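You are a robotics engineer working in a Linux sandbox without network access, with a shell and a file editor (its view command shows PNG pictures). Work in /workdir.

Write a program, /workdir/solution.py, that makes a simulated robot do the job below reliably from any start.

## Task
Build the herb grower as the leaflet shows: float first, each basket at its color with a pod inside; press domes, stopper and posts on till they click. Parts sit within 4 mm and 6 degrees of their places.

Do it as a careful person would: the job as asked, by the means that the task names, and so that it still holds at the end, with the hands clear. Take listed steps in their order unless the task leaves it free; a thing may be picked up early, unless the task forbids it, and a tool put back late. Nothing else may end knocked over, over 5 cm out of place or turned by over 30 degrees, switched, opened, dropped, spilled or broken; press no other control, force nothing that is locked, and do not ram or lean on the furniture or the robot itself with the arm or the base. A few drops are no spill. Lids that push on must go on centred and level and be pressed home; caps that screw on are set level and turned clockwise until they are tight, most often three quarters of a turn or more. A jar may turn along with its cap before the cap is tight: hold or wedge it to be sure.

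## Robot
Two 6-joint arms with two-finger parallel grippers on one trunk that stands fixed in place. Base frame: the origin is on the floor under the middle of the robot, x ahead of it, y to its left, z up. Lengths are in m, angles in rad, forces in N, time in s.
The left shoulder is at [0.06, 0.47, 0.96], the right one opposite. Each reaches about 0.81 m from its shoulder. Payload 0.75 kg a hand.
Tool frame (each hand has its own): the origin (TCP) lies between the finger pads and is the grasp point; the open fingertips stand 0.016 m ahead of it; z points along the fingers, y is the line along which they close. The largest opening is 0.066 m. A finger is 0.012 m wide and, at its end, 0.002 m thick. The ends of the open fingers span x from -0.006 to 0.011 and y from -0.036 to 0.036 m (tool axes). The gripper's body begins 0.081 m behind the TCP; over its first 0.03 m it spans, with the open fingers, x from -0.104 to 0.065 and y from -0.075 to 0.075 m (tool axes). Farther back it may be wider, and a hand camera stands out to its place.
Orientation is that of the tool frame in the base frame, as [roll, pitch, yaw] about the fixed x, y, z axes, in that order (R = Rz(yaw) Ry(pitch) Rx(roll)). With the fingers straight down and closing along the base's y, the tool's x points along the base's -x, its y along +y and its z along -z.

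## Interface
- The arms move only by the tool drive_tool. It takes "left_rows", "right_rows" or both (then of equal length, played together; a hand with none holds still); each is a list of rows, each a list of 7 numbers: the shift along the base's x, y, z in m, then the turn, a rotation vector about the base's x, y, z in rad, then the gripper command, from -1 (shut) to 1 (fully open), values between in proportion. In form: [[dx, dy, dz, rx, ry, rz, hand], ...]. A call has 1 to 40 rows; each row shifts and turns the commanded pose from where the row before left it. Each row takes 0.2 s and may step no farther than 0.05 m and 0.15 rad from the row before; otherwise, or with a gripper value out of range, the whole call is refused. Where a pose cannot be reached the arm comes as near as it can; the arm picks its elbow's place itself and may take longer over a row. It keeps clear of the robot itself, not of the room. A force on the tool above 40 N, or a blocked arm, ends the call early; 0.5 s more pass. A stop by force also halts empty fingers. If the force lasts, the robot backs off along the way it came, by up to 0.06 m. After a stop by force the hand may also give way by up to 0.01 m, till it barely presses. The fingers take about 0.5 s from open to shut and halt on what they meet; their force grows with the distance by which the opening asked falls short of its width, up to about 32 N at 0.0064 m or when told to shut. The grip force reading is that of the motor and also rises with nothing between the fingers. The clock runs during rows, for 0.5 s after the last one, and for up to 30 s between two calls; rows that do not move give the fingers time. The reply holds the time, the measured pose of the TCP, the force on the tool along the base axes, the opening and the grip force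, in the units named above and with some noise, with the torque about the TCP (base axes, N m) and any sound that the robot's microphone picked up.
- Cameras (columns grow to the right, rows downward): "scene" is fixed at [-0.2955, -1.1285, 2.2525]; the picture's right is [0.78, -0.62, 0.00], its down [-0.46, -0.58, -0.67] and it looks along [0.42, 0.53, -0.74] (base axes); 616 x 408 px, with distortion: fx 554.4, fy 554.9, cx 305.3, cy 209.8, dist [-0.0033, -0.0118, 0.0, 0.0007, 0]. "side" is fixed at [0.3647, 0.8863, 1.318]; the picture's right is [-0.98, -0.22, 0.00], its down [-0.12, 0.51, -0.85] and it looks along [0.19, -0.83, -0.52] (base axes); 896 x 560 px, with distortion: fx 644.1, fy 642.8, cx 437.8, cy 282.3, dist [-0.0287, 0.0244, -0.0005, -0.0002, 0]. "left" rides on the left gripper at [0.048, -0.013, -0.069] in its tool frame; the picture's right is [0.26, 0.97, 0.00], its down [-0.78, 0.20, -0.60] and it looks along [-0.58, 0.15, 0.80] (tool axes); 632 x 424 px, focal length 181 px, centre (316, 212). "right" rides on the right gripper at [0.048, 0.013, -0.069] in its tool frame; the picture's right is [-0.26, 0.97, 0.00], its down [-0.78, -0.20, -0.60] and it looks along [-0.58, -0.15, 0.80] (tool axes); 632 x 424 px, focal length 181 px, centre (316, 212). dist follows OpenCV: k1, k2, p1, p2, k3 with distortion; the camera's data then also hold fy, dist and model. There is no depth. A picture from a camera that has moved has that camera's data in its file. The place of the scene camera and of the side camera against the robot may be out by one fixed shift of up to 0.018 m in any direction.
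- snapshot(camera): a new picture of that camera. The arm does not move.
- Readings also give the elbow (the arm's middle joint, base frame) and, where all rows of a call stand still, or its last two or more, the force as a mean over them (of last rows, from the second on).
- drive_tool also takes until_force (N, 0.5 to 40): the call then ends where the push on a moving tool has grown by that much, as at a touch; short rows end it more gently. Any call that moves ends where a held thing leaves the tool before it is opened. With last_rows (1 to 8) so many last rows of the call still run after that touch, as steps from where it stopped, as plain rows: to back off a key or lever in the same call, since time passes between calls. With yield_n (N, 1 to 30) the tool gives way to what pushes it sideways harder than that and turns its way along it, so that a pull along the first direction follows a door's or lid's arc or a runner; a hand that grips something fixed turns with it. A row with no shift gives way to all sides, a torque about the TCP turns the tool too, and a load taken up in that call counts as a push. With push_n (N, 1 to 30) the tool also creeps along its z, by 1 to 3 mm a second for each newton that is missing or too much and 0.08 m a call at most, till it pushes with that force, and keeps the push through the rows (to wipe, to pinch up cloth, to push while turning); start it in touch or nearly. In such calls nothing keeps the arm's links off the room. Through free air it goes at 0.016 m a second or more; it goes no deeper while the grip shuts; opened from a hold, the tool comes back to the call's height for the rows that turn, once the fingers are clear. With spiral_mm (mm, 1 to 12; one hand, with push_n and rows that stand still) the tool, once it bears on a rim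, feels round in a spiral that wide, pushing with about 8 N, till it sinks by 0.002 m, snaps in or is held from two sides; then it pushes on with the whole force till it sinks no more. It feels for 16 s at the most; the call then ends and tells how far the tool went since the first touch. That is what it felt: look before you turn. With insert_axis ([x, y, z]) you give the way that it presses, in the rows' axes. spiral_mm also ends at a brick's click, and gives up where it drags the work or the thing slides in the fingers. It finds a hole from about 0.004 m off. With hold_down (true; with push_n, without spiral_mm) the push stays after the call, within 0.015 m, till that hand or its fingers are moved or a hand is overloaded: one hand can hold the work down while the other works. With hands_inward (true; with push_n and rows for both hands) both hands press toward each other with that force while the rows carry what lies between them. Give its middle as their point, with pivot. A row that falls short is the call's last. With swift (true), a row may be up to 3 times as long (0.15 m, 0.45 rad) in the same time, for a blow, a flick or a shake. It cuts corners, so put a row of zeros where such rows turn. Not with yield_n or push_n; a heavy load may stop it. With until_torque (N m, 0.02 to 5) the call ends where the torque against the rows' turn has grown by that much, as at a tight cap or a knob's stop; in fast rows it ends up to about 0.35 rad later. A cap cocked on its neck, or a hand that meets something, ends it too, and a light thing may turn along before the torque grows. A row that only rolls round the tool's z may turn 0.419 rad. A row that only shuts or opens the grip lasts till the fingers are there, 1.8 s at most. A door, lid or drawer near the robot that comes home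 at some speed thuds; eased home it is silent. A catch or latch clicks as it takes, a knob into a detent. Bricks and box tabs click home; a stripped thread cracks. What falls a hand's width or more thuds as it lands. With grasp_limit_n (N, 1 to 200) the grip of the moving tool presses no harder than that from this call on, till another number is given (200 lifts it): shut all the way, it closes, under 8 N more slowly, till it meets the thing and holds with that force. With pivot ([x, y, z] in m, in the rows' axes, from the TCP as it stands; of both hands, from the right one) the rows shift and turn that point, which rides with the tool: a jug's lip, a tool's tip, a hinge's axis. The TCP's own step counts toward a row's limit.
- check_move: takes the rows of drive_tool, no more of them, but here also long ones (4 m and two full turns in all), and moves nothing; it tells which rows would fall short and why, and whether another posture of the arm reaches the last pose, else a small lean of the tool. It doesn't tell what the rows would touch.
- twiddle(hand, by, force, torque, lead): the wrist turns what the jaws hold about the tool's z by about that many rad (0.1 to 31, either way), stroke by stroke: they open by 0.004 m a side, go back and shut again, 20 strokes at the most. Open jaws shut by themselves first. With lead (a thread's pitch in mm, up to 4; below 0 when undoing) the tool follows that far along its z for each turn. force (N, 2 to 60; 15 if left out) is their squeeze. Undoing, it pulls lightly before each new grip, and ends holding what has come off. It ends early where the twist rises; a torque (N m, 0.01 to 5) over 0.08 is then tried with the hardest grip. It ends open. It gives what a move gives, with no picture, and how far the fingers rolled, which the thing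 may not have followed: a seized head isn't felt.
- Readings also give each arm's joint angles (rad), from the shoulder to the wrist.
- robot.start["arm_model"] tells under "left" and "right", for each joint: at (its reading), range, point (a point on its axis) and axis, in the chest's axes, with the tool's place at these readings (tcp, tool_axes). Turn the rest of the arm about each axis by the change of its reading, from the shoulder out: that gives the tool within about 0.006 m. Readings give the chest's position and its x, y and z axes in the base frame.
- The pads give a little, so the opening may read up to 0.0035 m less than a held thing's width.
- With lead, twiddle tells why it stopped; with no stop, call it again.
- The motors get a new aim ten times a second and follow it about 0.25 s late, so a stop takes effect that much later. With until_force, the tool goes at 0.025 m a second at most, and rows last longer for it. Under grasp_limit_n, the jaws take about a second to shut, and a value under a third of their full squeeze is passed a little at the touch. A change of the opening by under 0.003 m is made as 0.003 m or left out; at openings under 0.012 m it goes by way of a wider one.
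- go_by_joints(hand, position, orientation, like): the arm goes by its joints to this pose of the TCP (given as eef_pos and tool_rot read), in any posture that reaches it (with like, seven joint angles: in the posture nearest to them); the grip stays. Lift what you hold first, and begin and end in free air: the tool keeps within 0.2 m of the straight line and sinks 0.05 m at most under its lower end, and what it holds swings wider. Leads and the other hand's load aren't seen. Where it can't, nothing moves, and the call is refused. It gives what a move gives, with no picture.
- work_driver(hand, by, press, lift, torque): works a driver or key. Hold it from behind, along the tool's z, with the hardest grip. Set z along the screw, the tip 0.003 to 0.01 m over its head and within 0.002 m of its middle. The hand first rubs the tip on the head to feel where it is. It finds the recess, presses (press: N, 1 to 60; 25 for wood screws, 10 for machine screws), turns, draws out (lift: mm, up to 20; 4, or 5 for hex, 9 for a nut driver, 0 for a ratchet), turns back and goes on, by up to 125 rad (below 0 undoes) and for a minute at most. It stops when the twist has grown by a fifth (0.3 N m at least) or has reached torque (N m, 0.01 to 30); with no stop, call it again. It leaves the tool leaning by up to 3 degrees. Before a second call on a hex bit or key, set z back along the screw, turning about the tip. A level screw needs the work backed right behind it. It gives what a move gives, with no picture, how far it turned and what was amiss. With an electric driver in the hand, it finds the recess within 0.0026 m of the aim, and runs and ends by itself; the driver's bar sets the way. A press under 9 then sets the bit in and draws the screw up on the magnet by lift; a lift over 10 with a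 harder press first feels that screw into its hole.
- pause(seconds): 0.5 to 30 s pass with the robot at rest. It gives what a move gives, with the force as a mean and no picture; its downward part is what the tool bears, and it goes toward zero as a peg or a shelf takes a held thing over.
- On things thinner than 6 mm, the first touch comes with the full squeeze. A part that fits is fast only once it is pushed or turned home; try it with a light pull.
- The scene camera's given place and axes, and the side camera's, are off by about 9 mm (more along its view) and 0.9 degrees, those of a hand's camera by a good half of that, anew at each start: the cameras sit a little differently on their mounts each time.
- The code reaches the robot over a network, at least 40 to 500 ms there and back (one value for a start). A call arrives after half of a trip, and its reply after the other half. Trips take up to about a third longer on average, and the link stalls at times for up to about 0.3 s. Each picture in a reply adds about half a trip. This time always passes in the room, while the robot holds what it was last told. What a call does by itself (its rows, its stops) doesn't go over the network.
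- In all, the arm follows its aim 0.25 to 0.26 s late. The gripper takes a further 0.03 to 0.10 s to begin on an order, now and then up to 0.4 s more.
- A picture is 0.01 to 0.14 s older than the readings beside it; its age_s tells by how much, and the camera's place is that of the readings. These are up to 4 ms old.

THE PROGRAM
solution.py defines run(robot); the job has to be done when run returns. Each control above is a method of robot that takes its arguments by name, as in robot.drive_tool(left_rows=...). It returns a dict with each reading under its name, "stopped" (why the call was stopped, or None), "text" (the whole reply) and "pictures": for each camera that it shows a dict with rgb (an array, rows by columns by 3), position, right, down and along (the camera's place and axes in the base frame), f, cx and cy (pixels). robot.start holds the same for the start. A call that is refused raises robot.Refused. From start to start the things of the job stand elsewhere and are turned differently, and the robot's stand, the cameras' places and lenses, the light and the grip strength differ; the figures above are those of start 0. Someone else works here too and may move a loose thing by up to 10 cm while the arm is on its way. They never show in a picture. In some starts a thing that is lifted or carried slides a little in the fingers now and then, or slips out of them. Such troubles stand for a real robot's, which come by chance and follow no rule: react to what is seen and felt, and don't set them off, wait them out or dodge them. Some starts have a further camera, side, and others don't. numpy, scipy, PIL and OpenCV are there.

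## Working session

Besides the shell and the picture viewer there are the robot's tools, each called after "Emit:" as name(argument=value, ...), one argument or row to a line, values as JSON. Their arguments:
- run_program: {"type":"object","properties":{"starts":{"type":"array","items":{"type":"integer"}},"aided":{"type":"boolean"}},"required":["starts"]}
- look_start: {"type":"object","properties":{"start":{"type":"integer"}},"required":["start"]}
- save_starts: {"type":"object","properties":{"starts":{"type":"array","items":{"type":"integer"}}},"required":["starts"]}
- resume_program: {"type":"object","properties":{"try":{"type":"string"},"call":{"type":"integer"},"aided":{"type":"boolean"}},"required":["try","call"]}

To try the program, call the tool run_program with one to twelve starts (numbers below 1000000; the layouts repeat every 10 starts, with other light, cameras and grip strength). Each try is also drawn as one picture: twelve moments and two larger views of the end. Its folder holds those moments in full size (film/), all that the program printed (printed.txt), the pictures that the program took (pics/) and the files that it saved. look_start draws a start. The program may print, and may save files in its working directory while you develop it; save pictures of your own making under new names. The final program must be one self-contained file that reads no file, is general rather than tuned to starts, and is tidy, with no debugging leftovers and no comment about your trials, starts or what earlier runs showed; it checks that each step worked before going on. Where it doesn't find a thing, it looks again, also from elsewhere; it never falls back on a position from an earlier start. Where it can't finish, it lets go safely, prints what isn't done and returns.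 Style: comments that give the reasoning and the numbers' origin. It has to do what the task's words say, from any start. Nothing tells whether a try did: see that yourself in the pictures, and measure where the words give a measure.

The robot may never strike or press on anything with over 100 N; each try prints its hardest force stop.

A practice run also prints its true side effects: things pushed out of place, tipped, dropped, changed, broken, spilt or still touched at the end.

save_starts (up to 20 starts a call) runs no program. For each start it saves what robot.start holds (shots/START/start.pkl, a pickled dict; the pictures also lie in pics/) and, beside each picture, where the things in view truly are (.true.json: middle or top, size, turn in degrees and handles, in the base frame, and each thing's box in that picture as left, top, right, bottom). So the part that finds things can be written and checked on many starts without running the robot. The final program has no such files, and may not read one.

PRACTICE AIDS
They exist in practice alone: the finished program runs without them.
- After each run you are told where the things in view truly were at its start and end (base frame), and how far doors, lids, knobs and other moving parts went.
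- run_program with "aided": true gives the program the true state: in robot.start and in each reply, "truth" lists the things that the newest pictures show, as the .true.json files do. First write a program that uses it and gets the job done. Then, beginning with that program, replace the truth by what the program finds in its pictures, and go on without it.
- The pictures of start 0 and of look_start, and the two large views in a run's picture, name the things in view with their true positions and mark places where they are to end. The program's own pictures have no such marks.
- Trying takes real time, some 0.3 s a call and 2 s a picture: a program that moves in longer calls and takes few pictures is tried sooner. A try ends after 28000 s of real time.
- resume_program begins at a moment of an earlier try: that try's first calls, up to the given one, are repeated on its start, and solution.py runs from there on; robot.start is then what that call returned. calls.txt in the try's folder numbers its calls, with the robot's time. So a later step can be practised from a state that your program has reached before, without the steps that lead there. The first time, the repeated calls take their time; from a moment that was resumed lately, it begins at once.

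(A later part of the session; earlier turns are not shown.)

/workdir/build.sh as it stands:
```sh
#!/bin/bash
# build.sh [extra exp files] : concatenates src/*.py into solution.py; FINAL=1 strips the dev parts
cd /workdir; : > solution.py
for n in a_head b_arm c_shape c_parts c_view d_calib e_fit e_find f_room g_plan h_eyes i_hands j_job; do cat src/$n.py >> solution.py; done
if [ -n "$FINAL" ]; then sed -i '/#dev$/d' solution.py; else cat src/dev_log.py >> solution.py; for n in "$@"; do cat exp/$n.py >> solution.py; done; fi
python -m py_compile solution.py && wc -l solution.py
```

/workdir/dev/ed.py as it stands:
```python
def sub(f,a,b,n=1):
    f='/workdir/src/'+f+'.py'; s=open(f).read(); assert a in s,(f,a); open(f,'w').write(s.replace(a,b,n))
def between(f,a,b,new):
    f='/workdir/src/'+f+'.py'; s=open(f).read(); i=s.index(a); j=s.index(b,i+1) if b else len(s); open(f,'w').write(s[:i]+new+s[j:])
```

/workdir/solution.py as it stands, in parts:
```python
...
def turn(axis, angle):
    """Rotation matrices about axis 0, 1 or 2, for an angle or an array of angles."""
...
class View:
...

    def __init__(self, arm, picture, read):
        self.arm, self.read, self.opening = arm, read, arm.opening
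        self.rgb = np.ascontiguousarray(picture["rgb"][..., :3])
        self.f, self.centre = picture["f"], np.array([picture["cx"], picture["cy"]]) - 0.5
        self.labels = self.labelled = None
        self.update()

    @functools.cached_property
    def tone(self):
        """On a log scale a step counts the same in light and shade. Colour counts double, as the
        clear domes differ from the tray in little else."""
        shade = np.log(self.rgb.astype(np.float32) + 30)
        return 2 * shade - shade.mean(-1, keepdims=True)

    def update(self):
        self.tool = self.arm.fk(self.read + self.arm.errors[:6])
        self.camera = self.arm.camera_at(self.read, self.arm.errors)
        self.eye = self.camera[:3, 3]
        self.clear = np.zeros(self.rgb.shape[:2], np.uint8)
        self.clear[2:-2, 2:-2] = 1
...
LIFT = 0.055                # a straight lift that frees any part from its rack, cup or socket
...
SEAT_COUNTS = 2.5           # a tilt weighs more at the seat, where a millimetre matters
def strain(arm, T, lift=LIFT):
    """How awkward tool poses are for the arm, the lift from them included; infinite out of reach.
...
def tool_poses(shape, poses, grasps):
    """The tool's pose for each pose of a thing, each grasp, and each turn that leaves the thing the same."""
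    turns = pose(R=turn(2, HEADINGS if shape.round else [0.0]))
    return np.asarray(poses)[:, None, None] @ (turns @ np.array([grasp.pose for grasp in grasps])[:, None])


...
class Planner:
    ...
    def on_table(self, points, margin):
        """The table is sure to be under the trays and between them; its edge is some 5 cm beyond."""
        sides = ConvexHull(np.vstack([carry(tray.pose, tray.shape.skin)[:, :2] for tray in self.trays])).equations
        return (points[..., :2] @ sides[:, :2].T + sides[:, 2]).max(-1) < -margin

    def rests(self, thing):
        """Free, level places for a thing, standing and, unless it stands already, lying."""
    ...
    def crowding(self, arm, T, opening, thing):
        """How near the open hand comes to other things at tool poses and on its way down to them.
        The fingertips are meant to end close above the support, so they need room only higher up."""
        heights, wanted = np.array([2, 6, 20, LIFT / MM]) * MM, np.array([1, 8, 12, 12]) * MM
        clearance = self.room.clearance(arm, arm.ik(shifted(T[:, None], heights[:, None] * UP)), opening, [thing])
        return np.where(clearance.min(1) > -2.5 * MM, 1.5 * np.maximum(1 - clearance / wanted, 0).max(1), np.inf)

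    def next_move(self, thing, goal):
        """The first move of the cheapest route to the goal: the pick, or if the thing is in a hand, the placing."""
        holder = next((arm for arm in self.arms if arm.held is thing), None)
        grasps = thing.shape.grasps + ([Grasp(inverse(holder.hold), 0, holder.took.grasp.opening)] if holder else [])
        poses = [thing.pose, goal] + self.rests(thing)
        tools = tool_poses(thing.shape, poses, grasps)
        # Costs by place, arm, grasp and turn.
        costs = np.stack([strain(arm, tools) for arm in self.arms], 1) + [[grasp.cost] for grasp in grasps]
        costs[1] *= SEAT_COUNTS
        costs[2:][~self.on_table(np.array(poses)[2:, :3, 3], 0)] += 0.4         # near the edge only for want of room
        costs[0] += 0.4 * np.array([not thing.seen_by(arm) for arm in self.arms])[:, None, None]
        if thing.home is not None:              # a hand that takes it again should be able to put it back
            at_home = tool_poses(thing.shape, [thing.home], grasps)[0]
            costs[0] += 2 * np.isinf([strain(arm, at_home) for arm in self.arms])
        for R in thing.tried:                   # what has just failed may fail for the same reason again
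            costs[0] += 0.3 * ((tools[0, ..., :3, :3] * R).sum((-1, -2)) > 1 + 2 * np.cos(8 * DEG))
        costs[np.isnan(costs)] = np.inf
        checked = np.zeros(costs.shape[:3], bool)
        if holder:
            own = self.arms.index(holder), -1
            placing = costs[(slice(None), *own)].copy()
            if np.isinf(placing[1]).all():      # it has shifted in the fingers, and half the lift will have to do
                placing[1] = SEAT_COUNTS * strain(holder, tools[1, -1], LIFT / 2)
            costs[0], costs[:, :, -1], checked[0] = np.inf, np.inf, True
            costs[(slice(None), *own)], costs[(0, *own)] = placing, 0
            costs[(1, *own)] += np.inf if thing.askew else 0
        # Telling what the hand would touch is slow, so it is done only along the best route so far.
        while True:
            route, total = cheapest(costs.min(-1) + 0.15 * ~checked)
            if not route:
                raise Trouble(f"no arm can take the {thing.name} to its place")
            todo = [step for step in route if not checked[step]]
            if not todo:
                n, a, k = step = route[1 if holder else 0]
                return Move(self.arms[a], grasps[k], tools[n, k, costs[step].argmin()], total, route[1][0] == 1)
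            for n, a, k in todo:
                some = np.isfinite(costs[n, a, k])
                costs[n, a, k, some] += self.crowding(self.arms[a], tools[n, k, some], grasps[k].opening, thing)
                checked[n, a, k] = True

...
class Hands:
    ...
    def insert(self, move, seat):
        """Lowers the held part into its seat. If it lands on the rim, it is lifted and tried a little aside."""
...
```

```bash
cd /workdir && grep -n "TROUBLE\|leant\|=====" runs/024_start438/out.txt | tail -30; python dev/tr.py 024_start438 0 0 post trough 2>/dev/null | head -5; cat dev/strip.py; cat dev/nv.py | head -80
```

```text
155:375 ===== deck
187:444 ===== purple basket
245:559 ===== red basket
300:679 ===== green basket
357:798 ===== yellow basket
367:836 TROUBLE the fingers did not close well on the yellow basket
428:962 ===== pod in the green basket
465:1036 ===== pod in the purple basket
521:1154 ===== pod in the yellow basket
575:1267 ===== pod in the red basket
628:1409 ===== dome on the green basket
682:1511 ===== dome on the purple basket
736:1588 ===== dome on the yellow basket
792:1702 ===== dome on the red basket
844:1814 ===== stopper
867:1862 ===== post
909:1944 TROUBLE the post does not click
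914:1951 TROUBLE no hand can press on the post
915:1951 TROUBLE no hand can press on the post
916:1951 TROUBLE no hand can press on the post
917:1951 TROUBLE no hand can press on the post
918:1951 TROUBLE no hand can press on the post
919:1951 TROUBLE no hand can press on the post
920:1951 TROUBLE no hand can press on the post
921:1951 TROUBLE no hand can press on the post
922:1951 TROUBLE no hand can press on the post
923:1951 TROUBLE no hand can press on the post
924:1951 TROUBLE no hand can press on the post
925:1951 TROUBLE no hand can press on the post
926:1951 TROUBLE no hand can press on the post
from nv import *
def test(run,t0,t1,name,basket,point):
    r=Run(run); n=r.find('hover',name,t0,t1)[0]; v,T,O=r.scene(n)
    room=Room(); room.things=T+O; room.table=np.mean([t.pose[2,3] for t in room.things if 'tray' in t.name])
    arms=[r.arms['left'],r.arms['right']]; [setattr(a,'held',None) for a in arms]; P=Planner(room,arms); th=T[0]
    goal=pose(place([t for t in O if t.name==basket][0].pose,np.array(point)*MM))
    base=Planner.on_table
    for extra in (0,.01,.02,.03):
        P.on_table=lambda p,m:base(P,p,m-extra)
        import builtins; got=[]
        def ch(c,f=globals().setdefault('_ch',cheapest)):
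            o=f(c); got.append(o); return o
        import nv; nv.cheapest=ch
        poses=[th.pose,goal]+P.rests(th); m=P.next_move(th,goal)
        print(run,name,extra,round(m.cost,2),[((poses[n][:2,3]*1000).round().tolist(),'LR'[a]) for n,a,k in got[-1][0] if n<len(poses)])
test('023_start401',1330,1340,'dome','green basket',(0,0,COLLAR))
test('023_start401',1000,1317,'pod','green basket',(0,0,29))
test('023_start412',1100,1500,'dome','green basket',(0,0,COLLAR))
test('023_start412',600,1100,'pod','green basket',(0,0,29))
test('023_start411',1300,1900,'dome','green basket',(0,0,COLLAR))
# note viewer / replay: N=Run('008_start39'); N.view(k) = View of picture k; N.show([note numbers])
import sys,os,pickle,time
sys.path.insert(0,'/workdir/dev'); sys.path.insert(0,'/workdir')
import util; from util import sheet
from core import load,FakeRobot
exec(load('a_head','b_arm','c_shape','c_parts','c_view','d_calib','e_fit','e_find','f_room','g_plan','h_eyes','i_hands'))
np.set_printoptions(precision=1,suppress=True,linewidth=200)
def say(*a): print(*[round(float(x),2) if isinstance(x,(float,np.floating)) else x for x in a])
def note(*a): pass
SHP={'trough':TROUGH,'deck':DECK,'lamp bar':LAMP,'float':FLOAT,'stopper':STOPPER,'pod':POD,'dome':DOME,'post':POST,'small tray':SMALL_TRAY,'large tray':LARGE_TRAY,'leaflet':LEAFLET}
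PT={'trough':['white'],'deck':['bamboo'],'lamp bar':['white'],'float':['cork','orange'],'stopper':['blue'],'pod':['peat'],'dome':['clear'],'post':[],'small tray':['grey','clear'],'large tray':['grey','clear','bamboo'],'leaflet':['white']}
TN={'stoneware trough':'trough','level float':'float','planting deck':'deck','peat pod':'pod','humidity dome':'dome'}
def mk(n,T): return Thing(n,SHP.get(n,BASKET),PT.get(n,[n.split()[0]]),T)
def draw(v,things,others=(),k=3,box=None):
    im=cv2.resize(v.rgb,None,fx=k,fy=k,interpolation=cv2.INTER_CUBIC); im=(255*(im/255.)**.8).astype(np.uint8)
    cs,_=cv2.findContours(cv2.resize(v.clear,None,fx=k,fy=k,interpolation=0),cv2.RETR_LIST,1); cv2.drawContours(im,cs,-1,(255,0,255),1)
    for t in things:
        p,n=v.edges(t,[*things,*others])
        if len(p)==0: continue
        uv=v.project(p)[0]; off,sure,sc=v.steps_near(p,n,1)
        for a,o,s in zip(uv,off,sure): cv2.circle(im,tuple(np.int32((a+.5)*k*8-4)),10,(0,255,0) if abs(o)<1 and s>.5 else (255,255,0) if s>.5 else (0,200,255),-1,cv2.LINE_AA,3)
    if box is not None:
        t=things[0] if box is True or isinstance(box,(int,float)) else box; m=8 if box is True or not isinstance(box,(int,float)) else box
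        uv=v.project(carry(t.pose,t.shape.skin))[0]; lo=np.clip(uv.min(0)-m,0,[600,400]).astype(int)*k; hi=np.clip(uv.max(0)+m,20,[632,424]).astype(int)*k; im=im[lo[1]:hi[1],lo[0]:hi[0]]
    return im
def tiles(ims,n,size=320,labels=None,name='/workdir/v/a.png'):
    sheet([cv2.resize(i,None,fx=size/max(i.shape[:2]),fy=size/max(i.shape[:2]),interpolation=cv2.INTER_AREA) if i.size else np.zeros((9,9,3),np.uint8) for i in ims],n,labels=labels,name=name)
class Run:
    def __init__(s,d):
        s.d=d if '/' in d else '/workdir/runs/'+d; s.L=util.calls(s.d); s.P=util.pics(s.d,load=False); s.R=FakeRobot(s.L[0][2]); s.arms={h:Arm(s.R,h) for h in('left','right')}; s.N=[]; s.V={}
        if os.path.exists(s.d+'/notes.pkl'):
            f=open(s.d+'/notes.pkl','rb')
            while True:
                try: s.N.append(pickle.load(f))
                except Exception: break
        for h,a in s.arms.items(): a.camera_shifts=[]
        for n in s.N:
            c=[k for k in range(max(0,n['pic']-25),min(n['pic']+1,len(s.P)))]
            n['k']=min(c,key=lambda k:np.abs(np.delete(s.P[k]['read'][s.P[k]['cam']+'_joint angles'],2)-n['read']).max()-1e-4*k); a=s.arms[s.P[n['k']]['cam']]; a.errors=n['errors']; a.paints=n['paints'] if 'paints' in n else np.float32(np.array(list(PAINTS.values()))+np.r_[n['white'],0,0,0])
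    def view(s,k):
        if k not in s.V:
            p=dict(s.P[k]); p['rgb']=cv2.imread(p['file'])[...,::-1].copy(); a=s.arms[p['cam']]; a.take_reading(p['read']); s.R.snapshot=lambda camera:{'pictures':{camera:p},'text':''}
            s.V[k]=v=a.look(); v.k=k; v.t=p['read']['time_s']
        return s.V[k]
    def find(s,tag='',name='',t0=0,t1=1e9): return [n for n in s.N if tag in n['tag'] and t0<=n['t']<=t1 and (not name or any(name in x for x,_ in n['things'][:1]))]
    def scene(s,n):
        v=s.view(n['k']); T=[mk(*x) for x in n['things']]; O=[mk(*x) for x in n['room'] if not any(x[0]==y[0] and norm(x[1][:3,3]-y[1][:3,3])<.004 for y in n['things'])]; return v,T,O
    def pic(s,n,box=None):
        v,T,O=s.scene(n); return draw(v,T,O,box=box)
    def truth(s,k,name):
        return [t for t in s.P[k]['truth'] or [] if name.split()[0] in t['name']]
def show(items,n=4,size=380,box=None):
    tiles([r.pic(x,box) for r,x in items],n,size,[f"{r.d[-2:]} t{x['t']:.0f} k{x['k']} {x['tag']}" for r,x in items])
def tname(n): return {'trough':'stoneware trough','float':'level float','deck':'planting deck','pod':'peat pod','dome':'humidity dome'}.get(n,n.replace(' basket',' seed basket'))
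def nearest_truth(L,t):
    c=[x for x in L or [] if x['name']==tname(t.name)]
    return min(c,key=lambda x:norm(t.middle-x['centre'])) if c else None
def tcentre(t): return t.middle-(.003+.001)*t.pose[:3,2]*(t.shape is DECK)-.001*t.pose[:3,2]*(t.shape in(TROUGH,LAMP))*0
def gauge(r,arm):
    """rigid map from my frame to the true one, from all close looks of this arm"""
    A=[];B=[]
    for n in r.N:
        if n['tag'] in('inspect','hover','set down','stock') and (r.P[n['k']]['cam']==arm or n['tag']=='stock'):
            for x in (n['things'] if n['tag']!='stock' else n['room']):
                t=mk(*x); tr=nearest_truth(r.P[n['k']]['truth'] if n['tag']!='stock' else r.L[0][2]['truth'],t)
                if tr and tr['tilt']<3 and norm(t.middle-tr['centre'])<.02 and (n['tag']!='stock' or (t.middle[1]>-.05)==(arm=='left')): A.append(tcentre(t)); B.append(tr['centre'])
    A,B=np.array(A),np.array(B); m=A.mean(0); J=np.concatenate([np.tile(np.eye(3),(len(A),1,1)),np.cross(np.eye(3)[None],(A-m)[:,None]).transpose(0,2,1)],2).reshape(-1,6)
    x=np.linalg.solve(J.T@J+np.diag([0,0,0,.05,.05,.003]),J.T@(B-A).ravel()); return nudged(pose(m),x)@pose(-m),np.std((B-A).ravel()-J@x)
def recal(r):
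    import pickle; E=pickle.load(open('/workdir/dev/cal.pkl','rb'))[r.d.split('/')[-1]]
    for a,e in zip(r.arms.values(),E): a.errors=e
    r.V={}
```

```bash
cd /workdir && sed -n 867,916p runs/024_start438/out.txt | cut -c1-220; cat src/h_eyes.py | sed -n 1,303p
```

```text
1862 ===== post
1871 seated? post [-0.1  0.4  0.7] 0.0 [0. 0.]
1871 confirm large tray 0.8 1 [ 0.2  0.  -0. ] [ 0.   0.  -0.1]
1871 find post False 1.62 0.83 [470.8 421.1 748. ] [ 0.5 -0.2 57.3]
1871   [206] inspect
1871   [206] inspect
1871 pick post left 3.66
1877 confirm post 0.86 0.3 [ 0.1 -0.  -0. ] [0.1 0.1 0. ]
1877   [207] hover
1881 down [ 1.1  0.3  1.4 -6.  -3.7  4.6] tilt 34.3
1883 down [-0.9 -0.7 -0.3  1.1  5.7  3.7] tilt 34.3
1885 shut post 13.6 14.8 30.6 [-0.7 -0.6  0.3 -2.9  1.5 -2.3]
1887 in hand post 1 1.83 0.77 0.01 [ 0.  -0.9 -0. ] w 13.6
1887   [208] held
1887 picked post askew False False -1.2 0.77
1887 place post left True 2.88
1891   [209] backdrop
1896 in hand post 2 2.02 0.83 -0.01 [ 0.1 -0.9 -0.1] w 13.6
1896   [210] held
1896 confirm deck hidden
1896 confirm trough hidden
1896   [210] line up
1899 above (0, 0) [ 0.   0.1 25.2 -1.  -5.9 -0.8] tilt 34.11
1900 lower 12.0 12.55 [-0.7 -0.7 12.5 -4.7 -2.2  0.9] [-13.8, 6.0, 1.4]
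1902 lower 4.5 11.22 [  0.9  -2.   11.1  -2.  -14.1  -4.9] [-5.8, 1.5, 4.7]
1903 lower 4.5 10.4 [ 0.4 -0.7 10.3 -8.5 -8.1  6.2] [-9.3, 3.7, 4.7]
1905 press 4.8 [-1.   0.9 -4.4 -1.8  8.4  5.7] [-4.4, 0.6, 9.5] 13.6
1906 press 9.6 [-2.   0.9 -6.3  5.3  9.8  2.1] [-14.0, 6.6, 15.3] 13.6
1908 press 14.4 [ -5.8   2.1 -16.9  17.8  37.   -0.8] [-10.7, 4.4, 18.1] 13.6
1910 short -6.45 [-5.3  1.1 -6.4  9.7 25.6  4.2]
1920 confirm deck 0.91 1 [-0.2 -0.2  0. ] [ 0.  0. -0.]
1920 find post False 1.53 0.75 [691.3 213.8 774.8] [-2.8  0.9 57.2]
1920   [212] measure
1920   [212] measure
1920 seated? post [ 0.2 -0.1  3.6] 2.96 [-0.7  0.3]
1926 confirm post 0.82 0.3 [ 0.6 -0.1  0. ] [ 0.   0.3 -0.3]
1926   [213] hover
1932 down [-0.3  0.5  1.   3.5  0.6  3.5] tilt 37.69
1934 shut post 7.1 8.4 30.0 [-0.4  0.4  0.9  3.5  0.6  3.5]
1937    ! 915 stopped in row 3 (left hand): the held thing left the tool; the commanded pose is now the measured one
1937 press 6 [-1.6  1.1 -4.1  3.7  9.3 -0.1] [-11.1, 5.1, -2.6] 0.0
1939 pushed post [-2.9  1.  -0.2  1.5 11.6  4. ]
1944 TROUBLE the post does not click
1951 find post False 1.48 0.8 [690.5 213.7 774.4] [ 2.6 -1.6 57.2]
1951   [215] inspect
1951   [215] inspect
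1951 seated? post [-0.6 -0.2  3.1] 3.06 [ 0.6 -0.5]
1951 TROUBLE no hand can press on the post
1951 TROUBLE no hand can press on the post
1951 TROUBLE no hand can press on the post


# ---------------------------------------------------------------- looking

# Tool poses that show the whole work place, 6 cm above the tallest part, and that turn the hand
# enough to calibrate the arm: x, y (m), heading and tilt (degrees).
SURVEY = {"left": [(.50, .45, 0, 10), (.53, .47, -60, 5), (.57, .48, -110, 15), (.48, .37, -160, -15),
                   (.56, .37, 65, 15), (.51, .40, -20, 30), (.52, .29, -80, 25), (.45, .18, -35, 25),
                   (.44, .13, 35, 10), (.50, .25, -130, 10)],
          "right": [(.49, -.31, 0, 10), (.55, -.33, 75, 15), (.52, -.25, 130, 5), (.45, -.30, 170, -20),
                    (.55, -.35, 20, 35), (.51, -.28, -50, 10), (.49, -.19, 40, 25), (.42, -.12, -15, 15),
                    (.47, -.13, 105, 15), (.42, -.08, 55, 40)]}
SURVEY_HEIGHT = {"left": 1.0, "right": 0.98}
WORK_PLACE = (0.3, -0.6), (0.88, 0.76)
FOUND = 0.28                # a thing that is there scores about 0.5, a bare place at most 0.15
PADS = (TIP - 5 * UP) * MM  # where the fingertips bear on a thing, in the tool frame


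def usual(thing):
    """The least share of its edges that a thing usually shows in a close picture. A dome's are faint,
    and a post mirrors its surroundings."""
    return 0.5 if thing.shape in (DOME, POST) else 0.62


def levelled(thing):
    """The thing's pose without a lean that is too slight to be real."""
    if lean_of(thing.pose) > min(6 * DEG, 6 * MM / (thing.shape.height if thing.shape.round else thing.shape.radius)):
        return thing.pose
    R = turn(2, heading_of(thing.pose))
    return pose(thing.middle - R @ thing.shape.middle, R)


class Eyes:
    """Keeps the room's picture of the things true."""

    def __init__(self, room, arms):
        self.room, self.arms, self.surveys = room, arms, 0

    def park(self, arm):
        home = pose([0.28, 0.56 * arm.side, 1.08], tool_axes(0.3 * arm.side, 0))
        if norm(arm.tcp - home[:3, 3]) > 0.05:
            self.room.travel(arm, home)

    def use(self, arm):
        """Only one arm is over the table at a time."""
        for other in self.arms:
            if other is not arm:
                self.park(other)

    def survey(self):
        """Pictures of the whole work place; each survey looks from other sides than the one before."""
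        views, swivel = [], (0, 25, -25)[self.surveys % 3]
        self.surveys += 1
        for arm in self.arms:
            self.use(arm)
            for x, y, heading, tilt in SURVEY[arm.name]:
                T = pose([x, y, SURVEY_HEIGHT[arm.name]], tool_axes((heading + swivel) * DEG, tilt * DEG))
                if arm.slack(arm.ik(T)) > 0 and self.room.clearance(arm, arm.ik(T), arm.opening, loaded=True) > 0.02:
                    self.room.travel(arm, T)
                    views.append(arm.look())
        return views

    def locate(self, alike, poses, views):
        """Gives things of one kind the best of these poses, once fitted. Returns those that got none."""
        missing, work = list(alike), self.room.work if alike[0] is self.anchor else []
        alike[0].riders = [thing.at(inverse(alike[0].pose) @ thing.pose) for thing in work if thing not in alike]
        others = [thing for thing in self.room.things if thing not in alike + work]
        trials = ranked(alike[0], poses, views, others)
        for score, edges, paint, trial in second_thoughts(alike[0], trials, views, others):
            taken = any(norm(trial.middle - thing.middle) < 0.02 for thing in alike if thing not in missing)
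            clear = trial.shape.round or alike[0].pose is None or edges > usual(trial) - 0.04
            if missing and score > FOUND and clear and not taken:
                thing = missing.pop(0)
                say('locate', thing.name, edges, paint, 'lean', lean_of(trial.pose) / DEG, trial.middle * 1000, '' if thing.pose is None else (trial.middle - thing.middle) * 1000)  #dev
                self.put(thing, levelled(trial))
            elif missing and not taken: say('  weak', trial.name, edges, paint, trial.middle * 1000)  #dev
        return missing

    def put(self, thing, T):
        if thing is self.anchor:
            self.room.move_work(thing.pose, T)
        thing.pose = T
        if thing not in self.room.things:
            self.room.things.append(thing)

    @property
    def anchor(self):
        """The trough, or once it is on the deck, stands for all that is mounted."""
        return next((thing for shape in (DECK, TROUGH) for thing in self.room.work if thing.shape is shape), None)

    def candidates(self, thing, views, low, high, places):
        """Poses that a thing's paint suggests: on the table or a tray, or on the deck once that is on."""
        room = self.room
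        rivals = [other for other in room.things
                  if other.paints == thing.paints == ["white"] and (thing.pose is None or other.shape is LEAFLET)]
        mounted = thing is self.anchor and thing.shape is DECK
        poses = guesses(thing, views, room.table + mounted * (RIM * MM - DECK.rests[0][1]), low, high, places, rivals)
        if not thing.shape.round and thing.pose is not None:
            if thing.home is not None and not mounted:
                # A long part that has been carried may have dropped on the table or a tray. Left at its
                # seat, it may ride 16 mm high on the posts' pins or the float's stem.
                foot, levels = thing.middle[2] - thing.shape.middle[2], [room.table, room.table + PLATE * MM]
                if foot > room.table + 0.04:
                    levels += [foot, foot + 8 * MM, foot + 16 * MM]
                for level in levels:
                    poses += guesses(thing, views, level - thing.shape.rests[0][1], low, high, 1)
            # A close look may not show which end is which, but no push turns a thing right round.
            return [T @ pose(R=turn(2, np.pi * (T[:3, 0] @ thing.pose[:3, 0] < 0))) for T in poses]
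        if thing.shape.clear and room.work:
            thing = Thing(thing.name, thing.shape, thing.paints + ["grey"])
            poses += guesses(thing, views, room.table, low, high, places)
        if room.work and self.anchor.shape is DECK and thing.shape.round:
            def over_deck(T):
                return (np.abs(place(inverse(self.anchor.pose) @ T, thing.shape.middle)[:2]) < DECK.box[1, :2]).all()

            poses = [T for T in poses if not over_deck(T)]
            if (np.abs(self.anchor.middle[:2] - np.add(low, high) / 2) < np.subtract(high, low) / 2 + 0.13).all():
                poses += filter(over_deck, guesses(thing, views, room.table + (RIM + 3) * MM, low, high, places))
        return poses

    def find_post(self, post, views, low, high, fallen):
        """Whether a post is in an area. One that stands has its foot in a socket or an ear and leans
        in their play, by up to 8 degrees. In an ear it stands 3 mm high till it has clicked, and then
        leans by less than 2 degrees."""
        others, play = [other for other in self.room.things if other is not post], (2 if post.clicked else 8) * DEG
        stands = [seat for seat in self.room.stands if ((low < seat.pose[:2, 3]) & (seat.pose[:2, 3] < high)).all()
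                  and not any(other.shape is POST and seat.holds(other) for other in others)]
        for tray in {seat.bases[0] for seat in stands if not seat.clicks}:
            self.confirm(tray, views, 2.5, 1.5)
        leans = [lean for lean in itertools.product(np.arange(-7.5, 8, 1.5) * DEG, repeat=2) if np.hypot(*lean) < play]
        standing = [nudged(seat.pose, np.array([0, 0, 3 * MM * (seat.clicks and not post.clicked), *lean, 0]))
                    for seat in stands for lean in leans]
        for lying in (False, True)[:1 + fallen]:
            results = [(0, 0, post)]
            for trial in map(post.at, lying_posts(views, self.room, post, low, high) if lying else standing):
                loose = spread(trial, 4, 3, 2, 2) if lying else spread(trial, 1.5, 1.5, 1, 1)
                results.append((*fit_post(trial, showing(trial, views)[:5], loose, others), trial))
            score, edges, trial = max(results, key=lambda result: result[0])
            say('find post', lying, score, edges, trial.pose[:3, 3] * 1000, trial.pose[:3, 2] / DEG)  #dev
            # Where there is no post, these stay under 1.3 and 0.5, or one of them does; and what
            # mimics a post is seldom both upright and just where the post was, so then less will do.
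            expected = norm(trial.pose[:3, 3] - post.pose[:3, 3]) < 6 * MM and lean_of(trial.pose) < 2.5 * DEG
            if score > 1.33 - 0.2 * expected and edges > 0.57 - 0.05 * expected:
                post.pose = black_end_up(trial, views) if lying else trial.pose
                return True
        return False

    def search(self, thing, views, reach):
        """Whether pictures show a thing within a reach of where it was, or with no reach anywhere."""
        spot = thing.middle[:2]
        area = (spot - reach - thing.shape.radius, spot + reach + thing.shape.radius) if reach else WORK_PLACE
        if thing.shape is POST:
            # The edges of a long part can mimic a lying post, so one that stood is first sought standing.
            return self.find_post(thing, views, *area, not reach or reach > 0.1 or lean_of(thing.pose) > 30 * DEG)
        return not self.locate([thing], [thing.pose] + self.candidates(thing, views, *area, 2), views)

    def looks(self, arm, thing, distance, count):
        self.use(arm)
        views = []
        for _ in range(count):
            views.append(self.room.look_at(arm, thing, distance + 0.5 * thing.shape.radius, views))
        return views

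    def inspect(self, thing, arm):
        """Finds out from two sides how a thing lies. If it has gone, it is looked for in the 10 cm
        around, then everywhere."""
        thing.views, work = [], self.room.work
        if thing is self.anchor:
            self.put(thing, laid_flat(thing.pose, self.room.table + RIM * MM * (thing.shape is DECK)))
        for reach, distance, count in ((0.02, 0.17, 2), (0.13, 0.27, 3), (None, 0, 0)):
            views = self.looks(arm, thing, distance, count) if reach else self.survey()
            if count == 2 and thing is not self.anchor and self.anchor.distance(thing.middle[None], 1)[0] < 0.04:
                self.follow_work(views)
            found = self.search(thing, views, reach)
            for view in views: note('inspect', view, [thing], self.room)  #dev
            if not found:
                continue
            if count != 2:
                views = self.looks(arm, thing, 0.17, 2)
                if thing.shape is POST:
                    self.search(thing, views, 0.02)
                else:
                    self.confirm(thing, views, 3, 3, 3 * (lean_of(thing.pose) > 0))
            thing.views = views
            for other in self.room.things:          # its neighbours show as well, and the hand has to miss them
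                if other.shape.round and other.shape is not POST and other not in [thing, arm.held, *work]:
                    if norm(other.middle - thing.middle) < 0.12:
                        self.confirm(other, views, 2.5, 2)
            return
        raise Trouble(f"the {thing.name} is nowhere to be seen")

    def measure(self, thing, arm):
        """Makes the pose of a part in its seat exact. If it is not there, it is left without views,
        to be searched for."""
        views = self.looks(arm, thing, 0.17, 2)
        self.follow_work(views)
        if thing.shape is POST:
            there = self.search(thing, views, 0.02)
        else:
            there = (self.confirm(thing, views, 1.5, 2.5, 1.5) or 0) > usual(thing)
        thing.views = views if there or thing.clicked else []
        for view in views: note('measure', view, [thing], self.room)  #dev

    def confirm(self, thing, views, shift, height, lean=None):
        """How well a thing shows where it was, as the share of its edges: 0 if it is not there, None if
        the pictures show too little of that place. If it is there, its pose is made exact. Shift, height
        (mm) and lean (degrees) say how far off it may be; unless told otherwise, a level thing stays level."""
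        trial, views = thing.at(thing.pose), showing(thing, views)
        others = [other for other in self.room.things if other is not thing]
        if sum(len(view.edges(thing, others)[0]) for view in views) < (20 if thing.shape.round else 35):
            say('confirm', thing.name, 'hidden')  #dev
            return None
        lean = 2 * (lean_of(thing.pose) > 1 * DEG) if lean is None else lean
        edges = fit(trial, views, spread(trial, shift, height, lean, 2 if thing.shape.round else 1), others)
        paint = likeness(trial, views, others) if thing.shape.round and not thing.shape.clear else 1
        say('confirm', thing.name, edges, paint, (trial.middle - thing.middle) * 1000, gap(thing.pose, trial.pose)[3:] / DEG)  #dev
        if edges < usual(thing) - 0.12 or paint < 0.15:
            return 0
        self.put(thing, trial.pose)
        return edges

    def follow_work(self, views):
        """Keeps track of the trough and all that is on it. Past a long part so little of it shows
        that the fit could slide along the line of sight, so its height is then taken as known.
        Otherwise it may seem to lean by the third of a degree that the camera is off after calibration."""
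        hidden = views[0].arm.held and not views[0].arm.held.shape.round
        if self.confirm(self.anchor, views, *((1.2, 0.3, 0) if hidden else (2.5, 1.5, 0.3))) == 0:
            self.anchor.views = []
            note('work gone', views[-1], [self.anchor], self.room)  #dev
            raise Trouble("the trough is not where it was")

    def in_hand(self, arm, view):
        """Measures how the held thing sits, and returns the share of its edges that fit. The pads fix
        it across; along them it may have slid or swung. One picture tells little of its distance or of
        a short thing's swing, so the way it was taken counts till it has clearly changed."""
        thing, R, pads = arm.held, view.tool[:3, :3], place(view.tool, PADS)
        others, results = [other for other in self.room.things if other is not thing], []
        down = -UP - R[:, 1] * (R[:, 1] @ -UP)
        step = min(10 * MM / thing.shape.radius, 11 * DEG)
        swings = [k * step for k in sorted(range(-6, 7), key=abs) if abs(k) * step < 40 * DEG]
        if thing.shape is DOME:                 # it is nearly a ball, and looks much the same when swung
            swings = [0]
        slips = [(slide, turn(1, swing)) for slide in (0, 5 * MM, 10 * MM) for swing in swings]
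        if thing.shape is DECK:                 # the pads have only its 8 mm edge, so it also tips endwise
            slips = [(0, turn(1, swing) @ turn(0, tip)) for swing in swings[:7] for tip in swings[:5]]
        loose = 1 if arm.took.grasp.width else 2.5
        swing = 2 * loose * min(1, thing.shape.radius / 0.05) ** 3
        for slide, slip in slips:
            trial = thing.at(shifted(view.tool @ pose(PADS, slip) @ pose(-PADS) @ arm.first_hold, slide * down))
            S = np.zeros((6, 7))
            S[:3, :3] = loose * R * [1 * MM, 0.5 * MM, 1 * MM]
            S[3:, 3:6] = R * np.array([loose, 3.5 if results else swing, loose]) * DEG
            S[:3, 3:6] = np.cross(S[3:, 3:6].T, trial.pose[:3, 3] - pads).T
            S[:3, 6] = down * (2.5 if results else 1) * MM
            edges, paint = fit(trial, [view], S, others, shake=0.15 * MM), likeness(trial, [view], others)
            # By chance a wrong pose finds up to 0.17 more of its edges than a fair one; a real slip shows far more.
            # A long part's swing leaves less doubt than its slide.
            slid = norm(place(trial.pose @ inverse(view.tool @ arm.first_hold), pads) - pads) / MM
            doubt = 0.18 if thing.shape.round else min(0.06 + 0.03 * slid, 0.2)
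            score = edges + 0.2 * paint * (not thing.shape.clear) - doubt * bool(results)
            results.append((score, edges, paint, trial))
            if len(results) == 1 and edges > 0.82:
                break
        _, edges, paint, trial = best = max(results, key=lambda result: result[0])
        hold = inverse(view.tool) @ trial.pose
        say('in hand', thing.name, [r[3] for r in results].index(trial), edges, paint, 'first', results[0][1], results[0][2], (place(hold @ inverse(arm.first_hold), PADS) - PADS) * 1000, gap(arm.first_hold, hold)[3:] / DEG, 'w', arm.opening * 1000)  #dev
        if edges > (0.4 if best is results[0] else 0.6):
            arm.hold, thing.pose = hold, arm.tool @ hold
            if best is not results[0]:
                arm.first_hold = hold
        return edges

    def post_in_hand(self, arm, views):
        """Likewise for a post, which swings easily and looks much the same a little farther off. So it is always
        fitted afresh: from how it was taken, which leaves no doubt about its distance, and from all the ways
        it may have slipped since. By chance these score up to 0.3 more; a real slip gains over 0.5."""
        views, down, results = [view.from_tool() for view in views], -arm.first_hold[:3, 2], []
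        slips = [(slide, swing, 1) for slide in range(-4, 21, 4) for swing in range(-15, 16, 3)]
        for slide, swing, slipped in [(0, swing, 0) for swing in (-1, 0, 1)] + slips:
            swung = pose(PADS, turn(1, swing * DEG)) @ pose(-PADS) @ arm.first_hold
            trial = arm.held.at(shifted(swung, slide * MM * down))
            across, along, swivel = (1, 2.7, 2) if slipped else (0.5, 0.2, 0.5)
            S = block_diag(np.c_[across * np.cross(down, [0, 1, 0]), [0, 0.5, 0], along * down] * MM,
                           np.diag([1, swivel, 1]) * DEG)
            S[:3, 3:] = np.cross(S[3:, 3:].T, trial.pose[:3, 3] - PADS).T
            score, edges = fit_post(trial, views, S, shake=0.15 * MM)
            slid = (place(trial.pose @ inverse(arm.first_hold), PADS) - PADS) @ down / MM
            turned = gap(arm.first_hold, trial.pose)[4] / DEG
            doubt = 0.1 + 0.02 * min(abs(turned), 6) + 0.03 * np.clip(abs(slid) - 2, 0, 6)
            results.append((score - slipped * doubt, edges, trial.pose))
        score, edges, hold = max(results, key=lambda result: result[0])
        say('in hand post', len(views), score, edges, (place(hold @ inverse(arm.first_hold), PADS) - PADS) @ down / MM, gap(arm.first_hold, hold)[3:] / DEG, 'w', arm.opening * 1000)  #dev
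        if edges > 0.4:
            arm.hold, arm.held.pose = hold, arm.tool @ hold
        return edges

    def label_colours(self, deck, views, colours):
        """The colours in the order of the deck's labels."""
        patch = np.array([(x, y, PLATE) for x in range(-20, 21, 4) for y in (-10, -8, 8, 10)])
        points = np.array([carry(deck.pose, (patch + [*label, 0]) * MM) for label in LABELS])
        share = {colour: votes(showing(deck, views)[:6], [colour], points).mean(1) for colour in colours}
        say('labels', {c: np.round(s * 100) for c, s in share.items()})  #dev
        return max(itertools.permutations(colours), key=lambda order: sum(share[c][k] for k, c in enumerate(order)))
```

```bash
cd /workdir && for f in runs/01[5-9]*/out.txt runs/02*/out.txt; do n=$(grep -c "pushed post" $f); if [ $n -gt 0 ]; then echo "== $f"; grep -B12 "pushed post" $f | grep "down \[\|shut post\|press \|pushed post\|heard\|! " | cut -c1-130; fi; done | head -150; sed -n 125,152p src/c_shape.py
```

```text
== runs/015_start86/out.txt
1891 down [-1.1 -0.2  0.1 -0.5  5.5  0.8] tilt 13.43
1893 shut post 7.5 8.4 28.9 [-1.8 -0.4 -0.8  0.7 10.4 -1.4]
1897 press 6 [-0.4 -0.1 -0.1 -0.1 -4.  -0.9] [7.7, -1.6, 4.1] 7.5
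1898    ! 889 heard: snap
1898 press 11 [ 0.6 -0.2 -4.6  5.5  3.   0.3] [13.3, -3.9, 18.9] 7.5
1900 pushed post [ 1.2 -1.1 -3.3 10.  -2.3 -6.7]
2005 down [-0.3 -0.9 -0.6 -4.6 -0.3 -1.1] tilt 3.41
2007 shut post 7.0 8.4 28.3 [-0.2 -1.2 -0.8 -6.7 -1.1 -1.1]
2010 press 6 [ 0.5 -1.1 -0.8 -3.7 -3.6  1.3] [9.1, -10.3, 17.5] 4.9
2012 press 11 [-0.5 -1.5 -1.4 -8.9 -0.7 -3.7] [8.3, -7.1, 23.9] 3.8
2012    ! 955 stopped in row 1 (left hand): the held thing left the tool; the commanded pose is now the measured one
2012 press 16 [-0.3  0.1 -1.5 -5.   0.8 -0.6] [3.4, -3.0, 3.5] 0.0
2014 pushed post [ 1.6  1.2  1.  -2.4 -3.   3.1]
2090 down [ 0.3  0.   0.2 -2.7 -1.9  2.4] tilt 2.89
2092 shut post 7.5 8.4 29.0 [ 0.3  0.   0.1 -1.2 -3.3  2.2]
2095 press 6 [ 1.1 -0.2 -0.4 -4.1 -4.4  1. ] [8.8, -9.0, 18.0] 7.5
2096    ! 1004 heard: snap
2096 press 11 [-0.4  0.7 -4.1  2.   3.6 -1. ] [9.8, -8.7, 20.4] 7.5
2098 pushed post [-1.8  0.9  0.8  4.9  7.6 -3.2]
== runs/015_start87/out.txt
2281 down [-0.1  0.2 -0.2 -3.2 -3.6  0.1] tilt 2.5
2283 shut post 7.6 8.4 33.1 [-0.2  0.2 -0.5 -1.6 -1.1  2.2]
2286 press 6 [ 0.6 -1.3 -0.1 -4.  -7.  -3.9] [3.6, -1.1, 17.8] 7.6
2287    ! 1029 heard: snap
2287 press 11 [-1.1 -1.1 -3.6 -2.   7.4  2.9] [2.5, -2.0, 16.1] 7.2
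2289 pushed post [-1.3 -0.9 -1.9 -1.4  7.3  5. ]
2372 down [-0.2  0.2  0.5 -4.   0.2 -2.6] tilt 36.11
2374 shut post 7.6 8.4 32.9 [-0.3  0.2  0.4 -3.6  1.1 -4.6]
2378 press 6 [-1.1  0.6 -0.5 10.2 -0.3 -2.8] [-8.3, 3.6, 12.4] 7.6
2380 press 11 [-1.   2.3 -0.9 27.4 -4.1 -7. ] [-6.0, 2.7, 19.5] 7.6
2382    ! 1079 heard: snap
2382 press 16 [ -4.    1.1  -4.2  43.5   3.4 -17.6] [6.6, -3.2, 27.8] 7.2
2384 pushed post [ -4.7   1.1   0.5  40.8  12.4 -17.4]
== runs/015_start91/out.txt
1950 down [ 1.  -0.2 -0.  -0.   1.6  0.4] tilt 1.36
1952 shut post 7.4 8.4 33.0 [ 0.5  0.  -0.6  0.9  3.3  0.4]
1956 press 6 [ 0.3  0.2 -0.2 -1.7 -3.6  0.6] [2.0, -1.2, 13.1] 7.4
1957 press 11 [ 0.5  0.9 -0.7  0.8 -5.1 -1.8] [6.0, -3.2, 22.7] 7.4
1958    ! 865 heard: snap
1958 press 16 [ 0.9  2.1 -3.8  8.8 -4.7 -4.6] [-1.0, -1.1, 22.4] 7.4
1960 pushed post [ 0.9  1.4 -2.2  3.4 -9.  -6.9]
== runs/015_start93/out.txt
2168 down [-0.9  1.1 -0.2 -0.6 -0.1  2. ] tilt 0.59
2170 shut post 13.4 8.4 33.1 [-1.6  1.6  0.4  2.5  2.4  5. ]
2174 down [ 1.7 -2.6  2.6 -4.5 -3.3 -0.1] tilt 0.59
2177 down [ 0.8 -1.3  1.1 -0.6 -0.1 -0.1] tilt 0.59
2179 shut post 7.6 8.4 33.0 [ 0.5 -1.3  0.8  1.7  1.7 -2.1]
2182 press 6 [-0.8  1.1  0.  -3.  -2.9 -2.5] [10.8, -12.0, 6.8] 7.6
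2184 press 11 [ 1.2  1.1 -0.1  2.1  0.5  0.6] [-1.0, 2.0, 16.2] 7.6
2186    ! 1038 heard: snap
2186 press 16 [ 1.2  2.7 -4.  11.8 -3.  -1.3] [-4.1, 5.4, 21.0] 7.6
2187 pushed post [ 1.9  5.2 -2.7 16.2  1.5 -0.9]
== runs/016_start200/out.txt
332 down [ 1.1  0.9  1.  -5.7 -1.1  2.1] tilt 0.66
333 shut post 7.5 8.4 33.7 [ 1.1  0.9  0.9 -5.7 -1.1  2.1]
336 press 6 [-0.3 -0.   0.  -1.7 -2.6 -0.1] [5.6, -8.4, 4.8] 7.5
337 press 11 [ 0.5 -1.1 -0.9 -0.9 -7.  -1.5] [-4.3, 5.3, 16.2] 7.5
339    ! 140 heard: snap
339 press 16 [ 0.3 -0.7 -5.2  4.6 -2.7 -1.6] [1.8, -3.6, 23.8] 7.5
340 pushed post [-0.2 -0.7 -2.8  8.5 -2.2 -3.4]
== runs/016_start201/out.txt
334 down [ 0.7  0.4  0.6 -1.2  2.3 -2.8] tilt 1.55
336 shut post 7.4 8.4 33.0 [ 0.7  0.4  0.5 -1.2  2.3 -2.8]
338 press 6 [ 0.2 -0.6 -0.9 -4.5 -5.7 -0.4] [2.6, -4.0, 15.2] 7.4
340    ! 144 heard: snap
340 press 11 [-0.6  0.4 -4.7  4.7 -1.4 -0.9] [4.8, -8.0, 19.8] 7.4
341 pushed post [-0.7  1.  -1.8  3.3 -3.9  1.1]
== runs/016_start202/out.txt
422 down [-0.6  0.   0.2  0.3  5.2 -1.5] tilt 10.84
423 shut post 13.4 8.4 32.1 [-1.  -0.2 -0.   0.3  5.2 -1.5]
427 down [-1.5  0.4 -5.7  0.1  7.2  3.4] tilt 10.84
430 down [-1.1  0.2  0.7  2.7  8.5 -1.4] tilt 10.84
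431 shut post 13.4 8.4 32.4 [-2.3  0.8  1.4  6.7 14.1 -0.6]
435 down [-0.6  1.1 -0.2  6.6  4.8  6.2] tilt 10.84
437 shut post 7.4 8.4 31.7 [-0.9  1.2 -0.4  7.8  6.4  6.4]
439 press 6 [ 0.6  0.6 -4.   1.6  5.2 -0.1] [3.6, -2.6, 10.2] 7.4
440 press 11 [-0.6  1.3 -4.9  2.4  6.9  1.7] [9.2, -6.5, 12.9] 7.4
442 press 16 [-2.1  1.7 -5.6  1.5 11.1  2.7] [5.4, -2.8, 17.6] 7.4
443    ! 205 heard: snap
443 press 21 [ -3.    1.6 -11.2   2.4  21.1   8.7] [10.5, -5.7, 35.0] 7.7
445 pushed post [-4.   0.5 -7.9  3.9 24.   6.6]
== runs/016_start203/out.txt
293 down [  1.7  -0.7   0.7  -1.2 -11.5   3. ] tilt 19.22
296 down [ 0.2 -0.4  1.  -2.2 -2.  -0.9] tilt 19.22
297 shut post 7.6 8.4 33.0 [ 0.3 -0.5 -0.1 -1.4 -0.9 -0.1]
300 press 6 [ -1.4   0.7   0.1 -17.3  10.8   8.2] [13.5, -6.5, 7.6] 7.6
302    ! 122 heard: snap
302 press 11 [ -4.5  -0.8  -5.  -18.2  29.2  12.4] [-5.8, 3.6, 16.5] 7.6
304 pushed post [ -6.2   0.1  -1.9 -12.5  33.8  10.1]
== runs/016_start204/out.txt
367 down [-0.8 -0.1 -1.6  2.2  6.8  2.8] tilt 34.31
368 shut post 13.2 8.4 33.0 [-0.8 -0.1 -1.7  1.3  5.1  2.2]
372 down [-0.8  0.2  0.1  2.2  6.8  2.7] tilt 34.31
374 shut post 13.2 8.4 32.8 [-0.7  0.2 -0.   3.3  6.8  1.1]
378 down [-0.1 -0.6  1.3 -0.2  0.2 -2.6] tilt 34.31
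380 shut post 13.2 8.4 33.1 [-0.1 -0.6  1.2 -0.2  0.2 -2.6]
384 down [-0.4  0.9 -1.6  2.1 -0.4  3.9] tilt 34.31
385 shut post 7.6 8.4 32.8 [-0.6 -0.2 -1.7 -2.3 -1.2  6. ]
388 press 6 [-2.7  1.4 -1.  -8.9 12.3  3.9] [11.1, -5.4, 6.5] 7.6
390 press 11 [ -2.3   1.7  -5.5 -22.7  27.2   9.4] [-11.0, 5.7, 14.3] 7.6
393    ! 175 heard: snap
393 press 16 [ -4.6   1.4 -10.6 -28.8  43.5  17.8] [3.9, 0.2, 27.0] 7.6
395 pushed post [ -3.6   2.6  -8.2 -22.7  44.7  16.6]
== runs/016_start205/out.txt
501 down [-1.7 -0.1 -2.3  2.3  2.6 -0.5] tilt 19.25
503 down [-1.7 -0.3 -2.6 -0.3  1.8 -1.5] tilt 19.25
505 down [-2.2 -0.1 -6.4  0.4  4.8 -0. ] tilt 19.25
508 down [-0.4 -0.7  0.9 -1.   2.1 -1.1] tilt 19.25
509 shut post 7.5 8.4 32.7 [-0.5 -0.8  0.8 -0.6  0.2 -1. ]
512 press 6 [-0.6  0.2 -0.1  6.   1.5 -3.4] [9.9, -3.0, 4.9] 7.5
513 press 11 [-2.3  1.4 -0.3 18.2  4.8 -7.8] [13.3, -3.4, 14.0] 7.5
515    ! 226 heard: snap
515 press 16 [ -3.9   2.9  -5.1  35.5  21.4 -12.7] [-11.1, 2.6, 22.9] 7.5
517 pushed post [-3.   2.   0.  34.2 19.1 -9.5]
610 down [ 0.1 -0.3  0.9 -3.3  2.7  3.9] tilt 1.16
612 shut post 7.5 8.4 33.5 [ 0.1 -0.2  0.5 -3.3  2.7  3.9]
614 press 6 [ 1.1 -1.  -0.2 -4.1 -4.4  0. ] [6.3, -6.4, 18.0] 7.5
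615 press 11 [ 0.4 -0.2 -2.2 -2.8 -0.1  0.3] [3.9, -3.9, 19.6] 7.5
616    ! 277 heard: snap
616 press 16 [ 0.9 -0.2 -4.1 -3.5 -0.8  0.3] [8.3, -7.3, 29.3] 7.5
618 pushed post [ 0.7  0.7  0.4 -6.2 -3.1  0.7]
== runs/016_start206/out.txt
321 down [-0.2 -0.4 -0.2  1.7  2.4  4.1] tilt 18.97
323 shut post 7.5 8.4 32.9 [-0.5 -0.4 -0.4  1.7  2.4  4.1]
326 press 6 [-0.8  0.4 -0.3 -2.5 -1.4 -0. ] [10.9, -3.0, 3.5] 7.5
327    ! 121 heard: snap
327 press 11 [-1.6  0.5 -5.7  0.7 15.4 -0.4] [-11.4, 3.5, 10.9] 7.5
329 pushed post [-1.1 -0.  -2.3  2.4 12.7 -1.9]
== runs/016_start208/out.txt
304 down [ 0.2 -0.6 -0.7 -1.4 -0.2  1.1] tilt 38.57
306 shut post 13.3 8.4 32.9 [ 0.2 -0.7 -0.9 -3.2  0.5  1.3]
310 down [ 0.4 -1.   0.5  0.2 -4.4 -4.7] tilt 38.57
312 shut post 13.3 8.4 33.0 [ 0.4 -1.1  0.4 -1.7 -3.7 -4.5]
316 down [-0.4 -0.4 -1.7 -2.6  0.3  1.6] tilt 38.57
317 shut post 7.5 8.4 32.9 [-0.3 -0.4 -1.7 -2.2  1.2  1.6]
320 press 6 [-1.8  0.5 -0.5  1.7  8.   1.2] [19.2, -7.3, 6.8] 7.5
321 press 11 [-3.4  1.7 -1.8  9.7 10.9 -6.6] [2.9, -1.5, 19.2] 7.5
323 press 16 [-4.2  2.5 -3.4 16.6 23.3 -5.6] [-18.7, 7.2, 20.2] 7.5
325    ! 148 stopped in row 5 (left hand): the force on the tool passed its limit at 40 N (the readings are from after the stop); 
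325 press 21 [-6.2  3.3 -5.2 24.2 35.6 -1.7] [-4.8, 2.6, 0.5] 7.5
326 pushed post [-5.4  2.7  0.3 24.4 37.8  0.4]
357 down [ 2.2 -1.3 -0.7 -6.2 -5.1 -0.7] tilt 39.6
360 down [-0.4 -0.8 -2.7 -4.6  7.2 -0.6] tilt 39.6
362 down [-0.5 -0.3 -3.1 -3.7  6.8 -0.7] tilt 39.6
364 down [ 0.6 -0.4 -1.4 -0.6  0.2 -2.6] tilt 39.6
366 shut post 7.5 8.4 33.4 [ 1.1 -0.7 -1.4 -4.6 -2.6 -2.5]
368 press 6 [-1.8  0.7  0.1  2.5  6.5 -0.2] [9.8, -4.7, 2.8] 7.5
370 press 11 [-2.1  1.6 -0.4  7.1 13.2 -1.1] [4.3, -1.9, 17.1] 7.5
371    ! 178 heard: snap


class Grasp:
    """The tool's pose in a thing's frame, the thing's width there, how far the fingers open beforehand,
    and how much the planner shuns it."""

    def __init__(self, T, width, opening, cost=0.0):
        self.pose, self.width, self.opening, self.cost = T, width, opening, cost


def pinch(point, heading, tilt, depth, width, play=11, cost=0.0):
    """A grasp whose fingertips go by a depth beyond a point of the thing."""
    R = tool_axes(heading * DEG, tilt * DEG)
    return Grasp(pose((point - R @ (TIP - depth * UP)) * MM, R), width * MM, (width + play) * MM, cost)


def round_grasps(low, width, *girths, back=60):
    """Grasps at all angles to a round thing's axis. From its top end the corners of the fingertips
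    come down to the height low, tilted back by no more than back; at the edge of the reach they may also stop short.
    From its side or foot they take it at one of the girths, each a height and a diameter."""
    grasps = []
    for tilt, short in [(tilt, 0) for tilt in range(-back, 61, 10)] + [(35, 0), (45, 0), (45, 6), (50, 6), (55, 6)]:
        across, along = abs(np.sin(tilt * DEG)), np.cos(tilt * DEG)
        height = low + (6 * along + TIP_REACH) * across
        grasps.append(pinch([0, 0, height], 0, tilt, 6 * across - short, width, cost=short / 8))
    return grasps + [pinch([0, 0, height], 0, side * tilt, 5, diameter, cost=0.2)
                     for height, diameter in girths for tilt in range(75, 151, 15) for side in (1, -1)]
```

```bash
cd /workdir && cat > /tmp/e1.py <<'EOF'
import sys; sys.path.insert(0,'dev')
from ed import *
# memory: strain in batches
sub('g_plan','''        poses = [thing.pose, goal] + self.rests(thing)
        tools = tool_poses(thing.shape, poses, grasps)
        # Costs by place, arm, grasp and turn.
        costs = np.stack([strain(arm, tools) for arm in self.arms], 1) + [[grasp.cost] for grasp in grasps]
        costs[1] *= SEAT_COUNTS
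        costs[2:][~self.on_table(np.array(poses)[2:, :3, 3], 0)] += 0.4         # near the edge only for want of room
''','''        poses = np.array([thing.pose, goal] + self.rests(thing))

        def tools(n):
            return tool_poses(thing.shape, [poses[n]], grasps)[0]

        # Costs by place, arm, grasp and turn; twenty places at a time, as all at once would fill the memory.
        batches = (tool_poses(thing.shape, poses[n:n + 20], grasps) for n in range(0, len(poses), 20))
        costs = np.concatenate([np.stack([strain(arm, batch) for arm in self.arms], 1) for batch in batches])
        costs += [[grasp.cost] for grasp in grasps]
        costs[1] *= SEAT_COUNTS
        costs[2:][~self.on_table(poses[2:, :3, 3], 0)] += 0.4           # near the edge only for want of room
''')
sub('g_plan','((tools[0, ..., :3, :3] * R)','((tools(0)[..., :3, :3] * R)')
sub('g_plan','strain(holder, tools[1, -1], LIFT / 2)','strain(holder, tools(1)[-1], LIFT / 2)')
sub('g_plan','grasps[k], tools[n, k, costs[step].argmin()], total','grasps[k], tools(n)[k, costs[step].argmin()], total')
sub('g_plan','self.crowding(self.arms[a], tools[n, k, some], grasps[k].opening, thing)','self.crowding(self.arms[a], tools(n)[k, some], grasps[k].opening, thing)')
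sub('c_view','''    @functools.cached_property
    def tone(self):
        """On a log scale a step counts the same in light and shade. Colour counts double, as the
        clear domes differ from the tray in little else."""
''','''    @property
    @functools.lru_cache(maxsize=12)
    def tone(self):
        """On a log scale a step counts the same in light and shade. Colour counts double, as the
        clear domes differ from the tray in little else. At 3 MB each, only the latest are kept."""
''')
EOF
python /tmp/e1.py && cp solution.py /tmp/sol_024.py && FINAL=1 ./build.sh && cp solution.py /tmp/final_new.py && ./build.sh && time python dev/mem.py 024_start433 /tmp/final_new.py
```

```text
2606 solution.py
2681 solution.py
before 107
loaded 152
1 1.2 rss 160 peak 160
45 131.6 rss 303 peak 304
50 146.7 rss 258 peak 330
150 None rss 289 peak 330
300 714.6 rss 298 peak 330
450 1050.1 rss 304 peak 330
secs 126 rss 311 peak 330
real	2m6.686s
user	2m8.456s
sys	0m0.656s
```

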